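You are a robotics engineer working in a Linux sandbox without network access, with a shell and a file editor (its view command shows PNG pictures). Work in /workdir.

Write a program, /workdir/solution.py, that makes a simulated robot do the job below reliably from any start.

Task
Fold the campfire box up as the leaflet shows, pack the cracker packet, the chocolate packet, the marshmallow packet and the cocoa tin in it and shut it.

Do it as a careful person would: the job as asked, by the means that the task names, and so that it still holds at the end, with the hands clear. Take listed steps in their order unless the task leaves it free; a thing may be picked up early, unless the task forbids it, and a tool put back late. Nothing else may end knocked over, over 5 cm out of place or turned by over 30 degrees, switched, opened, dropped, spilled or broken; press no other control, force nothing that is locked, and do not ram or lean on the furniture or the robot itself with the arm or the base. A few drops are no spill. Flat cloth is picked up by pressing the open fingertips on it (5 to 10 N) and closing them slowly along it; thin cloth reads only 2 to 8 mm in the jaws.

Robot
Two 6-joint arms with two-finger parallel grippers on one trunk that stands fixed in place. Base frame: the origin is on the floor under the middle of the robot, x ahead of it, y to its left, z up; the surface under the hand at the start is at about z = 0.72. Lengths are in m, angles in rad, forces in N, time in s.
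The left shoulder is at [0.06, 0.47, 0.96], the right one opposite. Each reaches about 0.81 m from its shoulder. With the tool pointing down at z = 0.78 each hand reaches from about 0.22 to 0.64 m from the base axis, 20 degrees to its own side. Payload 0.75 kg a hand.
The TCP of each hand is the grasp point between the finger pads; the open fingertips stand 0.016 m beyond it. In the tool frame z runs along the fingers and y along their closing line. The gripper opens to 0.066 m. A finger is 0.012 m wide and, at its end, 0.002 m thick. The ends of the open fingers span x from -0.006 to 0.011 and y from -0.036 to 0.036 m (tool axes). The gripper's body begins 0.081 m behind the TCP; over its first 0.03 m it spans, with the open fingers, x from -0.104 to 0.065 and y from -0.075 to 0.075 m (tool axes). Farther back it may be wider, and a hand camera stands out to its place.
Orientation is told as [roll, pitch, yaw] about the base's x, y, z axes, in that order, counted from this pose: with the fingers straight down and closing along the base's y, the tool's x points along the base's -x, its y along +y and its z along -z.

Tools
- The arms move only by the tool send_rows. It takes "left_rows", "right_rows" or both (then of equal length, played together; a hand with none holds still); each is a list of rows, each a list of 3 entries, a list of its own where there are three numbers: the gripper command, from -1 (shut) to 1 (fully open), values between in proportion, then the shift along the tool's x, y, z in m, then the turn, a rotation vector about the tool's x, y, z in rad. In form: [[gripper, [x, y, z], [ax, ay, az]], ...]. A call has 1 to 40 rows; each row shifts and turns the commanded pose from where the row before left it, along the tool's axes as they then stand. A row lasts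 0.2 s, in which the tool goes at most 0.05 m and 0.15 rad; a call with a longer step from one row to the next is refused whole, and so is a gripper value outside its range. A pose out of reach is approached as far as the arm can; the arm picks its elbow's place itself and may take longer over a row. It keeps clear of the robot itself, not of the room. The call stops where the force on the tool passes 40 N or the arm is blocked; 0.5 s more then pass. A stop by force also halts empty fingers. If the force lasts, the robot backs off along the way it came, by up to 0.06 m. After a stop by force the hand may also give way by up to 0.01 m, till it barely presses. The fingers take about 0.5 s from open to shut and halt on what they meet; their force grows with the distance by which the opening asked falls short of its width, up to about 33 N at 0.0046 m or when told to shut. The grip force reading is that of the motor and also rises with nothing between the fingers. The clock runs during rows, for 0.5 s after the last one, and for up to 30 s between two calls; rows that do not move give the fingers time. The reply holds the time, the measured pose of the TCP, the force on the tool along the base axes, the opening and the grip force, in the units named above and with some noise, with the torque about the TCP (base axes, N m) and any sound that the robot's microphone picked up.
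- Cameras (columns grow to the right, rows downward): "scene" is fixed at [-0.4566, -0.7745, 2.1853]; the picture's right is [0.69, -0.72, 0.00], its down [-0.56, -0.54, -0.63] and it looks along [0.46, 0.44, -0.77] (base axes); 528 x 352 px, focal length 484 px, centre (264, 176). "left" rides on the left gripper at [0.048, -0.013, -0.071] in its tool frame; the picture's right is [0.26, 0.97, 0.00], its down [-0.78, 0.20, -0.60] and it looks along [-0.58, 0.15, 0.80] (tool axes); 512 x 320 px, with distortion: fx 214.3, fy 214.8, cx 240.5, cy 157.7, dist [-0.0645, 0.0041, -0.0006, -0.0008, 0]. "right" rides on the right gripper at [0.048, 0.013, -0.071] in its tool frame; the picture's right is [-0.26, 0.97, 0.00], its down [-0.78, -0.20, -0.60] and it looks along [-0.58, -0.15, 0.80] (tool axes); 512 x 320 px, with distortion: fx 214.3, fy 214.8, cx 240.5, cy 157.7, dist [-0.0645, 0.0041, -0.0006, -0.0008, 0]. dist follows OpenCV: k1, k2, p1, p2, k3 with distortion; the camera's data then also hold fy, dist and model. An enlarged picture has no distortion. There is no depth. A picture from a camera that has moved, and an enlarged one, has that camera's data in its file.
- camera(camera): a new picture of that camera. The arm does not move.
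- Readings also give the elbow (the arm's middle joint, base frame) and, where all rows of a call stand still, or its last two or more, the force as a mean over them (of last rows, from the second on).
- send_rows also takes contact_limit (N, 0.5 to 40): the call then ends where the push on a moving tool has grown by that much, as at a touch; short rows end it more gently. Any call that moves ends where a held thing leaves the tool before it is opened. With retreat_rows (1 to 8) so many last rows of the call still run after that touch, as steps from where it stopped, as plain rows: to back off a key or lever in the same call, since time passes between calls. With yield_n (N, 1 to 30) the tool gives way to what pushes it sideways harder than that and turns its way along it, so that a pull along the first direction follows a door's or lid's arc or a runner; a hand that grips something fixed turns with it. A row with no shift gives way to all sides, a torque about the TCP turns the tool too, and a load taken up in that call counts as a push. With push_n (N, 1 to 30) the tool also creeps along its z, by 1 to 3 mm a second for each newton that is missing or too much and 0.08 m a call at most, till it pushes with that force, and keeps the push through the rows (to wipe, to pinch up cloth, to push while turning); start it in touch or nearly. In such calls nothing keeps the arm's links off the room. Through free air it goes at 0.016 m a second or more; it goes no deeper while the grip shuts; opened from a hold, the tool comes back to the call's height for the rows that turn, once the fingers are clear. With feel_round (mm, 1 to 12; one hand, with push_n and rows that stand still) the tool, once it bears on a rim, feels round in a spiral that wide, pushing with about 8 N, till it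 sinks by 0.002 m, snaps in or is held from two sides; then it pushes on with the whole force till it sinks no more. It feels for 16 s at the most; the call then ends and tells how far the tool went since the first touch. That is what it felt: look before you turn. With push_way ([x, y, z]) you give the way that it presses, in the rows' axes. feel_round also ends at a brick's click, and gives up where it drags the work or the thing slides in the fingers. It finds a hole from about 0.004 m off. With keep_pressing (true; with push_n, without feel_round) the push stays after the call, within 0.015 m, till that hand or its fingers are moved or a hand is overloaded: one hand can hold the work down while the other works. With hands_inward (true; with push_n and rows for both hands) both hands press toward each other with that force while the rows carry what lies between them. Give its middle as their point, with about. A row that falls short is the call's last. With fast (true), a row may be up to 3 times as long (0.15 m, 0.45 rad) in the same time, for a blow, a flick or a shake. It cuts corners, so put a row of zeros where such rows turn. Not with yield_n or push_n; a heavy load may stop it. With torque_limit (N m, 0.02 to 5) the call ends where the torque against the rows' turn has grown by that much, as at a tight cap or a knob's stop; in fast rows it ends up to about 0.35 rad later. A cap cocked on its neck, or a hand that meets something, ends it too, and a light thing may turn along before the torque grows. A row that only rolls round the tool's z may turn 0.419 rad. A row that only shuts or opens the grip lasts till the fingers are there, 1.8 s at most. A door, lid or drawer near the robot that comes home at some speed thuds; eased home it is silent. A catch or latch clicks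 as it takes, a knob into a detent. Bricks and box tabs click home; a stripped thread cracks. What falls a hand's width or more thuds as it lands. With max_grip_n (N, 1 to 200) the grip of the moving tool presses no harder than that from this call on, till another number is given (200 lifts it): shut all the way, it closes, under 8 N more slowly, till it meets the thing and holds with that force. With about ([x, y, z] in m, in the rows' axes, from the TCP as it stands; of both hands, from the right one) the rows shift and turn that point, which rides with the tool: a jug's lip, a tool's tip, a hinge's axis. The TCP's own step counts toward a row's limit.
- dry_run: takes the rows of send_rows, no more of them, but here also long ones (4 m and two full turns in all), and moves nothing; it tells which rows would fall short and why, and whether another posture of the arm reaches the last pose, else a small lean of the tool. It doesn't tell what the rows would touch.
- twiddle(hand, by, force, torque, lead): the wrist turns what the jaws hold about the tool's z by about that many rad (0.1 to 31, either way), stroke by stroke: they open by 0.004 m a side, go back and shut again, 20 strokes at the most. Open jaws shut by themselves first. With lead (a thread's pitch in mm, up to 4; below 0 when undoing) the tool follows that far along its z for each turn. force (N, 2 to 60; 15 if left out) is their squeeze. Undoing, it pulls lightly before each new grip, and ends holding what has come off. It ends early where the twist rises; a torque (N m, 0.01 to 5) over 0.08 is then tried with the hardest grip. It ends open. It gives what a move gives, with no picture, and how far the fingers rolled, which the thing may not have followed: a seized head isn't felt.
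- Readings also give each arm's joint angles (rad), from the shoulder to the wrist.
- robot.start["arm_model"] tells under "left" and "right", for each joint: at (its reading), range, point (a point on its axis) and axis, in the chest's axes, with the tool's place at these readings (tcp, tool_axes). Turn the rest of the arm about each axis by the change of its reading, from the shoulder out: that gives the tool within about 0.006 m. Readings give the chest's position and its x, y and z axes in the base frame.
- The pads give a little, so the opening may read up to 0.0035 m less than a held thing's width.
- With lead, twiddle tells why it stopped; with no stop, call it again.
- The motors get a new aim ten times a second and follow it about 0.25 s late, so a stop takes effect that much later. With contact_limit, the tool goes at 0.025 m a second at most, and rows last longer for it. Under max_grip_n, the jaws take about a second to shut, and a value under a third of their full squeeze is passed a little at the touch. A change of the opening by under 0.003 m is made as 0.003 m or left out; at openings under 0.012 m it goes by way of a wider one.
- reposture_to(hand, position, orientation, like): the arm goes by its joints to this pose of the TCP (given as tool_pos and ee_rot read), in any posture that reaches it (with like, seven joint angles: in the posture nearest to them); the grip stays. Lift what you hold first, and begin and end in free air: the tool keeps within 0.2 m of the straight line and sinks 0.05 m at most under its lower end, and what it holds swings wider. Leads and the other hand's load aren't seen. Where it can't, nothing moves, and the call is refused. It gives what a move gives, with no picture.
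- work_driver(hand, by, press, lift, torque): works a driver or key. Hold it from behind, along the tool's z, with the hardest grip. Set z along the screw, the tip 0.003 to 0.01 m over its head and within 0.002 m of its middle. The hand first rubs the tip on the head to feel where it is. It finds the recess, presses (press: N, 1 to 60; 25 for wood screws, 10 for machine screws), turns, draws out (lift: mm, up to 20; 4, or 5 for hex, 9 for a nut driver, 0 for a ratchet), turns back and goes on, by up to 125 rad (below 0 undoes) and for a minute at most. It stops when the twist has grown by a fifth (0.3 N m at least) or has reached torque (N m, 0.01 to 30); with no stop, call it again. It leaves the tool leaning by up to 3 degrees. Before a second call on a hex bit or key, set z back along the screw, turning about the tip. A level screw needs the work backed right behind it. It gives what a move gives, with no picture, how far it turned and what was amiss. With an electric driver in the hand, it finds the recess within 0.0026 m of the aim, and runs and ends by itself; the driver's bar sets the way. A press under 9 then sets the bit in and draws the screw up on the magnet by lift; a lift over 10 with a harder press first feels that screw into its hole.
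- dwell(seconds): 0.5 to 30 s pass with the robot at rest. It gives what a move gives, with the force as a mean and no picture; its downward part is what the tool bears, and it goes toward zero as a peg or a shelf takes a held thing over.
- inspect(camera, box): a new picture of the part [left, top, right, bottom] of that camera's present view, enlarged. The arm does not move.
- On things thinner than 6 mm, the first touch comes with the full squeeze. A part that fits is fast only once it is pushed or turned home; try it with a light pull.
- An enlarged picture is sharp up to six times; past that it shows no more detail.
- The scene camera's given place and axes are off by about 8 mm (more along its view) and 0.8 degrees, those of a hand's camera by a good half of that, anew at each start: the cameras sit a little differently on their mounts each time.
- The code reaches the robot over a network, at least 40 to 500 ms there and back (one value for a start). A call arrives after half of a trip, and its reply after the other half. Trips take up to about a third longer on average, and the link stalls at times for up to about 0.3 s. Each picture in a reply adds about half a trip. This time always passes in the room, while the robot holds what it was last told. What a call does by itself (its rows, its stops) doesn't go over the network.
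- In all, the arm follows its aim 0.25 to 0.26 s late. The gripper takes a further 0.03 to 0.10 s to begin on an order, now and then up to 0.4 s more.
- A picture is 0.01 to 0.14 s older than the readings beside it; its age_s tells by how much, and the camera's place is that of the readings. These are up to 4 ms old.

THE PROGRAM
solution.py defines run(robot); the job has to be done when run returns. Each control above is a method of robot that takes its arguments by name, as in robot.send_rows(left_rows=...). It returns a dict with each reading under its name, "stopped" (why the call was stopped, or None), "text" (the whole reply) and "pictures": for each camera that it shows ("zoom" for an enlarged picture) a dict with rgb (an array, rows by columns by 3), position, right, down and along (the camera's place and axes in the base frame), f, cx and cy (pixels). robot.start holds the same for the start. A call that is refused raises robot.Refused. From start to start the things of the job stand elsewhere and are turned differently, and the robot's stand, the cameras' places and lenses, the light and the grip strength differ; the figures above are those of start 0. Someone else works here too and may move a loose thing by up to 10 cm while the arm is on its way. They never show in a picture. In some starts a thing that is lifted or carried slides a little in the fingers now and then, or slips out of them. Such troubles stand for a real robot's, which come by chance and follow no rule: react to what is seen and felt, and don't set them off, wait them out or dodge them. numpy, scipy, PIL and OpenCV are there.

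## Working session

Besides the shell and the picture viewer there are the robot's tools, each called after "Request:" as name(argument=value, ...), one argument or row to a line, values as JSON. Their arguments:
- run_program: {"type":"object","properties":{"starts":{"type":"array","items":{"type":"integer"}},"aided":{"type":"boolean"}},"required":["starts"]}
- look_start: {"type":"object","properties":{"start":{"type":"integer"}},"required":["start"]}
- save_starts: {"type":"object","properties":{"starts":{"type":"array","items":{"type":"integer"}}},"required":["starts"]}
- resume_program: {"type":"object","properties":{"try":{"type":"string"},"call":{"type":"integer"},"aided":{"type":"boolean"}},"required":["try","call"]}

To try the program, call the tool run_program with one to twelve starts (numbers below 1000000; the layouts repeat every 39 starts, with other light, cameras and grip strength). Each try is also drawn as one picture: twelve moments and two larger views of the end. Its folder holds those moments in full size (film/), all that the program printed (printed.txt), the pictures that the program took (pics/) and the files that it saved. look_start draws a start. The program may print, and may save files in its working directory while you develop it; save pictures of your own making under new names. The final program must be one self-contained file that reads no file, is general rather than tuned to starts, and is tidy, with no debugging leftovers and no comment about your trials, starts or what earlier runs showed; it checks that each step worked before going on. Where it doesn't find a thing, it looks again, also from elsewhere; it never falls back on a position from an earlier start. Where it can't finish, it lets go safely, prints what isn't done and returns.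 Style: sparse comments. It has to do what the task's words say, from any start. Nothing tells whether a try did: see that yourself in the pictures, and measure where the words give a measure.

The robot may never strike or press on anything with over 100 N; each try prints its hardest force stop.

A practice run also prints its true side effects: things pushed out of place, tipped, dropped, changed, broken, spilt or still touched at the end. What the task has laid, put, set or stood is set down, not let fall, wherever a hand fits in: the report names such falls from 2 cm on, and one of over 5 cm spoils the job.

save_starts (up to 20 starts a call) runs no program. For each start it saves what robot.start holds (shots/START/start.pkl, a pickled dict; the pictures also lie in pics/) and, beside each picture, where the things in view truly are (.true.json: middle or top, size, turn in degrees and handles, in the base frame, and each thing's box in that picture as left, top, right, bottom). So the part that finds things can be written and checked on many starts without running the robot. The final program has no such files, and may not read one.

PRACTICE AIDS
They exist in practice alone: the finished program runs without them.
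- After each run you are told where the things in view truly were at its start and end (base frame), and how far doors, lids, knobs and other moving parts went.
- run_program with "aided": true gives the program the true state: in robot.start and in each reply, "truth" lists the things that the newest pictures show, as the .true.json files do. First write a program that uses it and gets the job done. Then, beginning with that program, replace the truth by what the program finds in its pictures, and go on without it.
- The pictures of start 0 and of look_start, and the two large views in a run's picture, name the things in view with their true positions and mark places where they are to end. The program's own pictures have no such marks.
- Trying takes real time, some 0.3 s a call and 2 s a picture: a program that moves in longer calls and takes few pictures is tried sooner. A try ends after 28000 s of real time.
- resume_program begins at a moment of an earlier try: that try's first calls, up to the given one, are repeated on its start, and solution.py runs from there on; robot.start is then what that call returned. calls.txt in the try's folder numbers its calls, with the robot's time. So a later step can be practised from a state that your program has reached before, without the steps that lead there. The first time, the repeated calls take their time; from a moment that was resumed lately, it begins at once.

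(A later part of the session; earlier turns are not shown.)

View /tmp/m.png

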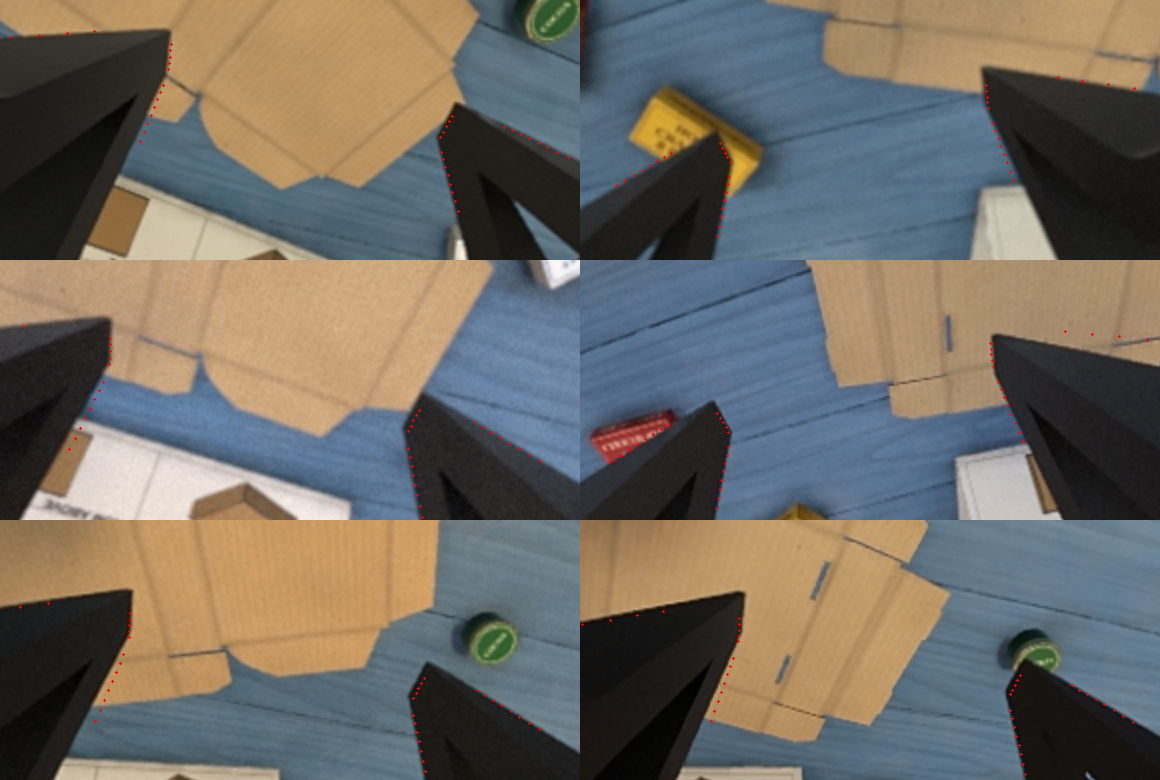

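```bash
cd /workdir; ls; ls dev src; wc -l dev/*.py src/*.py
```

```text
dev
pics
runs
shots
solution.py
src
start0
dev:
__pycache__
exp30.py
fitkp.py
lay.py
lib0.py
lib1.py
lib2.py
lib3.py
lib4.py
lib5.py
lib6.py
mont.py
pics.py
plot.py

src:
a_geo.py
   57 dev/exp30.py
   25 dev/fitkp.py
   25 dev/lay.py
  113 dev/lib0.py
   98 dev/lib1.py
  155 dev/lib2.py
   69 dev/lib3.py
   28 dev/lib4.py
   91 dev/lib5.py
   61 dev/lib6.py
   21 dev/mont.py
   28 dev/pics.py
   17 dev/plot.py
   95 src/a_geo.py
  883 total
```

```bash
cd /workdir; cat src/a_geo.py; cat dev/lib2.py
```

```text
import cv2
import numpy as np
from scipy.spatial.transform import Rotation

HANDS = ('left', 'right')
TABLE = 0.72
UP = np.array([0, 0, 1.0])
DOWN_AXES = np.diag([-1.0, 1, -1])
TIP = 0.016
rad = np.radians


class Failed(Exception):
    pass


def rv(v):
    return cv2.Rodrigues(np.asarray(v, float))[0]


def rotvec(R):
    return Rotation.from_matrix(R).as_rotvec()


def ry(a):
    c, s = np.cos(a), np.sin(a)
    return np.array([[c, 0, s], [0, 1, 0], [-s, 0, c]])


def rz(a):
    c, s = np.cos(a), np.sin(a)
    return np.array([[c, -s, 0], [s, c, 0], [0, 0, 1]])


def cs(degrees):
    return np.cos(rad(degrees)), np.sin(rad(degrees))


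def unit(v):
    v = np.asarray(v, float)
    return v / (np.linalg.norm(v, axis=-1, keepdims=True) + 1e-12)


def wrap(a):
    return (a + np.pi) % (2 * np.pi) - np.pi


def frame(z, x):
    z = unit(z)
    x = unit(np.asarray(x, float) - z * (z @ x))
    return np.stack([x, np.cross(z, x), z], 1)


UPPER, CRANK, FORE, HAND = 0.3, 0.0596, 0.3, 0.1997 + TIP
LOW = np.array([-3.05, -1.81, 0.035, -3.05, -1.83, -3.05])
HIGH = np.array([3.05, 1.22, 3.1, 3.05, 2.19, 3.05])


class Kin:
    """Poses are those of the point between the fingertips."""

    def __init__(self, shoulder):
        self.S = np.array(shoulder, float)

    def chain(self, q):
        A0 = rz(q[0])
        A1 = A0 @ ry(q[1])
        A2 = A1 @ ry(q[2])
        A3 = A2 @ rz(q[3])
        R = A3 @ ry(q[4]) @ rz(q[5])
        elbow = self.S + A1 @ [CRANK, 0, UPPER]
        wrist = elbow + A2[:, 2] * FORE
        return (wrist + R[:, 2] * HAND, R, np.array([self.S, self.S, elbow, wrist, wrist, wrist]),
                np.array([UP, A0[:, 1], A0[:, 1], A2[:, 2], A3[:, 1], R[:, 2]]))

    def fk(self, q):
        return self.chain(q)[:2]

    def jac(self, q):
        p, _, points, axes = self.chain(q)
        return np.vstack([np.cross(axes, p - points).T, axes.T])

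    def ik(self, p, R, near=None):
        w = p - R[:, 2] * HAND - self.S
        u, k = np.hypot(UPPER, CRANK), np.arctan2(CRANK, UPPER)
        e = np.arccos(np.clip((w @ w - u * u - FORE ** 2) / (2 * u * FORE), -1, 1))
        q0, q2 = np.arctan2(w[1], w[0]), e + k
        q1 = np.arctan2(np.hypot(w[0], w[1]), w[2]) - np.arctan2(FORE * np.sin(e), u + FORE * np.cos(e)) - k
        M = (rz(q0) @ ry(q1 + q2)).T @ R
        q = np.array([q0, q1, q2, np.arctan2(M[1, 2], M[0, 2]), np.arccos(np.clip(M[2, 2], -1, 1)),
                      np.arctan2(M[2, 1], -M[2, 0])])
        if near is None:
            return q
        flipped = np.r_[q[:3], q[3] + np.pi, -q[4], q[5] + np.pi]
        return min((near + wrap(c - near) for c in (q, flipped)), key=lambda c: np.abs(c - near).sum())
import numpy as np,re,pickle,sys,os,cv2
HANDS=('left','right')
R0=np.diag([-1.,1,-1]); TIP=0.016; UP=np.array([0,0,1.])
def rv(v): return cv2.Rodrigues(np.asarray(v,float))[0]
from scipy.spatial.transform import Rotation as Rot
def lg(R): return Rot.from_matrix(R).as_rotvec()
def rx(a): c,s=np.cos(a),np.sin(a); return np.array([[1,0,0],[0,c,-s],[0,s,c]])
def ry(a): c,s=np.cos(a),np.sin(a); return np.array([[c,0,s],[0,1,0],[-s,0,c]])
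def rz(a): c,s=np.cos(a),np.sin(a); return np.array([[c,-s,0],[s,c,0],[0,0,1]])
def from_rpy(e): return rz(e[2])@ry(e[1])@rx(e[0])@R0
def to_rpy(R): return Rot.from_matrix(R@R0).as_euler('xyz')
def unit(v): v=np.asarray(v,float); return v/np.linalg.norm(v)
def frame(z,y=None,x=None):
    z=unit(z)
    if y is not None:
        y=unit(np.asarray(y,float)-z*(z@y)); x=np.cross(y,z)
    else:
        x=unit(np.asarray(x,float)-z*(z@x)); y=np.cross(z,x)
    return np.stack([x,y,z],1)
def wrap(a): return (a+np.pi)%(2*np.pi)-np.pi
UPPER,CRANK,FORE,HAND=0.3,0.0596,0.3,0.1997+TIP
LO=np.array([-3.05,-1.81,0.035,-3.05,-1.83,-3.05]); HI=np.array([3.05,1.22,3.1,3.05,2.19,3.05])
KP=np.array([65,400,300,45,60,30.])
class Kin:
    """Poses are those of the point between the fingertips."""
    def __init__(s,shoulder): s.S=np.array(shoulder,float)
    def chain(s,q):
        A0=rz(q[0]); A1=A0@ry(q[1]); A2=A1@ry(q[2]); A3=A2@rz(q[3]); A4=A3@ry(q[4]); R=A4@rz(q[5])
        E=s.S+A1@[CRANK,0,UPPER]; W=E+A2[:,2]*FORE
        return W+R[:,2]*HAND,R,np.array([s.S,s.S,E,W,W,W]),np.array([UP,A0[:,1],A0[:,1],A2[:,2],A3[:,1],R[:,2]])
    def fk(s,q): return s.chain(q)[:2]
    def jac(s,q):
        p,R,P,A=s.chain(q); return np.vstack([np.cross(A,p-P).T,A.T])
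    def ik(s,p,R,near=None):
        w=p-R[:,2]*HAND-s.S; r=np.hypot(w[0],w[1]); d=np.linalg.norm(w); u=np.hypot(UPPER,CRANK); k=np.arctan2(CRANK,UPPER)
        e=np.arccos(np.clip((d*d-u*u-FORE**2)/(2*u*FORE),-1,1))
        q0=np.arctan2(w[1],w[0]); q2=e+k; q1=np.arctan2(r,w[2])-np.arctan2(FORE*np.sin(e),u+FORE*np.cos(e))-k
        M=(rz(q0)@ry(q1+q2)).T@R
        q=np.array([q0,q1,q2,np.arctan2(M[1,2],M[0,2]),np.arccos(np.clip(M[2,2],-1,1)),np.arctan2(M[2,1],-M[2,0])])
        if near is not None:
            f=np.r_[q[:3],q[3]+np.pi,-q[4],q[5]+np.pi]
            q=min((near+wrap(c-near) for c in (q,f)),key=lambda c:np.abs(c-near).sum())
        return q
def hand_boxes(opening):
    """Boxes [low, high] in tool axes, from the fingertips, in m."""
    b=[[-20,-76,-118,20,76,-88],[38,-14,-112,66,14,-82],[-116,-26,-158,-38,26,-108],[-42,-40,-216,42,40,-118]]
    h=opening*500
    for d0,d1,x0,x1,t in ((0,20,-7,11,10),(20,45,-16,17,20),(45,88,-28,28,26)):
        b+=[[x0,h,-d1,x1,h+t,-d0],[x0,-h-t,-d1,x1,-h,-d0]]
    return np.array(b,float).reshape(-1,2,3)/1000
def hand_points(opening):
    out=[]
    for lo,hi in hand_boxes(opening):
        out.append(np.stack(np.meshgrid(*[np.linspace(a,b,int((b-a)/0.025)+2) for a,b in zip(lo,hi)]),-1).reshape(-1,3))
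    return np.vstack(out)
def gap(a,b):
    """Distance between two hands, each (tip, axes, opening)."""
    best=1
    for (p,R,o),(q,Q,u) in ((a,b),(b,a)):
        X=(hand_points(o)@R.T+p-q)@Q; B=hand_boxes(u)
        best=min(best,np.linalg.norm(np.maximum(0,np.maximum(B[:,0]-X[:,None],X[:,None]-B[:,1])),axis=2).min())
    return best
class Arm:
    def __init__(s,name,start):
        s.name=name; s.sign=np.array([-1,1,1,-1,1,-1.]) if name=='left' else np.ones(6)
        s.K=Kin(np.array(start['chest position'])+[0.06,0.47 if name=='left' else -0.47,0])
        s.way=np.zeros(6); s.grip=1. if start[name+'_opening']>0.03 else -1.; s.off=np.zeros(6); s.push=np.zeros(3); s.read(start)
        s.qc=s.q+s.lead(s.q,s.way); s.sync()
    def read(s,r):
        h=s.name; R=from_rpy(r[h+'_ee_rot'])
        s.q=s.K.ik(np.array(r[h+'_tool_pos'])+TIP*R[:,2],R,np.array(r[h+'_joint angles'])[[0,1,3,4,5,6]]*s.sign)
        s.F=np.array(r[h+'_ft_force']); s.T=np.array(r[h+'_torque']); s.open=r[h+'_opening']
    def lead(s,q,way,push=np.zeros(3)):
        p,R,P,A=s.K.chain(q); G=-np.cross(A,p-0.136*R[:,2]-P)[:,2]
        return 1e-3*(G*[0,-38,-37,-30,-65,0]+way*(np.abs(G)*[0,29,27,0,0,0]+[2.5,0,0,3,3,3]))+np.cross(A,p-P)@push/KP
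    def sync(s):
        s.aim=s.q.copy(); s.push=np.zeros(3); s.bias=s.qc-s.q-s.lead(s.q,s.way)
    def tip(s,q=None): return s.K.fk((s.q if q is None else q)+s.off)
    def line(s,pts,v=0.03,w=0.09):
        p,R=s.tip(s.aim); g=s.grip; F=s.push; out=[]
        for t in pts:
            t=list(t)+[None]*4
            q=p if t[0] is None else np.array(t[0],float); Q=R if t[1] is None else t[1]; g=g if t[2] is None else t[2]; G=F if t[3] is None else np.array(t[3],float)
            a=lg(R.T@Q); n=int(max(1,np.ceil(np.linalg.norm(q-p)/v),np.ceil(np.linalg.norm(a)/w),np.ceil(np.linalg.norm(G-F)/4)))
            out+=[(p+(q-p)*k/n,R@rv(a*k/n),g,F+(G-F)*k/n) for k in range(1,n+1)]; p,R,F=q,Q,G
        return out
    def rows(s,path):
        out=[]; s.trace=[(s.aim,s.way,s.qc)]
        for P,R,g,F in path:
            q=s.K.ik(P,R,s.aim+s.off)-s.off; s.way=np.clip(s.way+(q-s.aim+0.3*s.K.jac(q)[:3].T@(F-s.push)/KP)/0.002,-1,1); s.aim=q; s.push=F
            p0,Q0=s.K.fk(s.qc); s.bias=s.bias*0.7; s.qc=q+s.lead(q,s.way,F)+s.bias; p1,Q1=s.K.fk(s.qc)
            out.append([float(g),(Q0.T@(p1-TIP*Q1[:,2]-p0+TIP*Q0[:,2])).tolist(),lg(Q0.T@Q1).tolist()]); s.grip=g
            s.trace.append((s.aim,s.way,s.qc))
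        return out
class Rig:
    def __init__(s,robot):
        s.robot=robot; s.r=robot.start; s.log=[]; s.ang={}; s.mingap=1
        s.arm={h:Arm(h,robot.start) for h in HANDS}; s.scene=robot.start.get('pictures',{}).get('scene')
        sys.stdout=open('out.txt','w',buffering=1)
    def take(s,r,tag=''):
        s.r=r
        for a in s.arm.values(): a.read(r)
        s.note=[l for l in r['text'].split('\n') if not l.startswith(('left_','right_','left joints','right joints','chest','clock','stops so'))]
        if s.note: print('  NOTE',[n[:170] for n in s.note])
    def rec(s,tag='',pic=None):
        s.log.append(dict(tag=tag,t=s.r['clock'],pic=pic,truth=s.r.get('truth'),arm={h:dict(q=a.q,qc=a.qc,aim=a.aim,way=a.way,F=a.F,T=a.T,open=a.open,push=a.push) for h,a in s.arm.items()}))
    def save(s): pickle.dump(dict(start=s.robot.start,log=s.log),open('log.pkl','wb'))
    def repost(s,h,P,R,near=None):
        a=s.arm[h]; q0=a.q; q=a.K.ik(P,R,near)
        s.take(s.robot.reposture_to(hand=h,position=(P-TIP*R[:,2]).tolist(),orientation=to_rpy(R).tolist(),like=np.insert(q*a.sign,2,0).tolist()))
        a.way=np.clip((a.q-q0)/0.002,-1,1); a.qc=a.K.ik(P,R,a.q); a.sync(); s.rec('repost')
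    def check(s,paths,n):
        for k in sorted({n,*range(1,n,3)}):
            hs=[]
            for h,a in s.arm.items():
                q,_,qc=a.trace[k] if h in paths else (a.q,0,a.qc)
                if (qc<LO).any() or (qc>HI).any(): raise RuntimeError(f'{h} joint limit {qc.round(2)}')
                hs.append((*a.tip(q),0.033*(a.grip+1)))
            d=gap(*hs)
            if d<0.004: raise RuntimeError(f'hands meet in row {k}')
            s.mingap=min(d,s.mingap)
    def play(s,paths,**opt):
        n=max(len(v) for v in paths.values())
        for i in range(0,n,40):
            kw={h+'_rows':s.arm[h].rows((w+[w[-1]]*n)[i:min(n,i+40)]) for h,w in paths.items()}
            s.check(paths,min(n,i+40)-i)
            s.take(s.robot.send_rows(**kw,**opt))
            if s.r['stopped'] or 'out of reach' in s.r['text']:
                for h in paths:
                    a=s.arm[h]; a.qc=a.q.copy(); a.sync()
                s.save(); raise RuntimeError('stopped')
            s.rec('rows')
        return True
    def go(s,v=0.03,w=0.09,opt={},**pts):
        return s.play({h:s.arm[h].line(p,v,w) for h,p in pts.items()},**opt)
    def angles(s):
        return ' '.join(sorted(f"{''.join(w[0] for w in t['name'].split()[2:])}={t['now']:.0f}" for t in s.r.get('truth',[]) if abs(t.get('now',0))>0.5))
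    def truth(s): return {t['name'].replace('campfire ',''):t for t in s.r.get('truth',[])}
    def boxframe(s):
        b=s.truth()['box']; s.c=np.array([*b['centre'][:2],0.72]); s.B=rz(np.radians(b['yaw']))
    def W(s,x,y,z): return s.c+s.B@np.array([x,y,z])/1000
    def show(s,tag='',hs=HANDS):
        f=lambda v,k=1000:' '.join('%.1f'%(x*k) for x in v)
        o=f"{s.r['clock']:.0f} {tag}"
        for h in hs:
            a=s.arm[h];p,R=a.tip();q,Q=a.tip(a.aim)
            o+=f" {h[0]}[{f(s.B.T@(p-s.c))}] e[{f(s.B.T@(p-q))}] F[{' '.join('%.0f'%x for x in s.B.T@a.F)}] o{a.open*1000:.1f}"
        b=s.truth().get('box')
        o+=f' gap{s.mingap*1000:.0f}' if s.mingap<0.03 else ''; s.mingap=1
        print(o,s.angles(),'box[%s] %.0f %.0f'%(' '.join('%.0f'%(x*1000) for x in s.B.T@(b['centre']-s.c)),b['yaw'],b['tilt']) if b else '')
    def zoom(s,P,size=0.2):
        if s.scene is None: s.scene=s.robot.camera(camera='scene')['pictures']['scene']
        c=s.scene
        d=np.array(P)-c['position'];z=d@c['along'];u=d@c['right']/z*c['f']+c['cx'];v=d@c['down']/z*c['f']+c['cy'];r=size/2/z*c['f']
        return s.robot.inspect(camera='scene',box=[int(max(0,u-1.5*r)),int(max(0,v-r)),int(min(528,u+1.5*r)),int(min(352,v+r))])['pictures']['zoom']
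```

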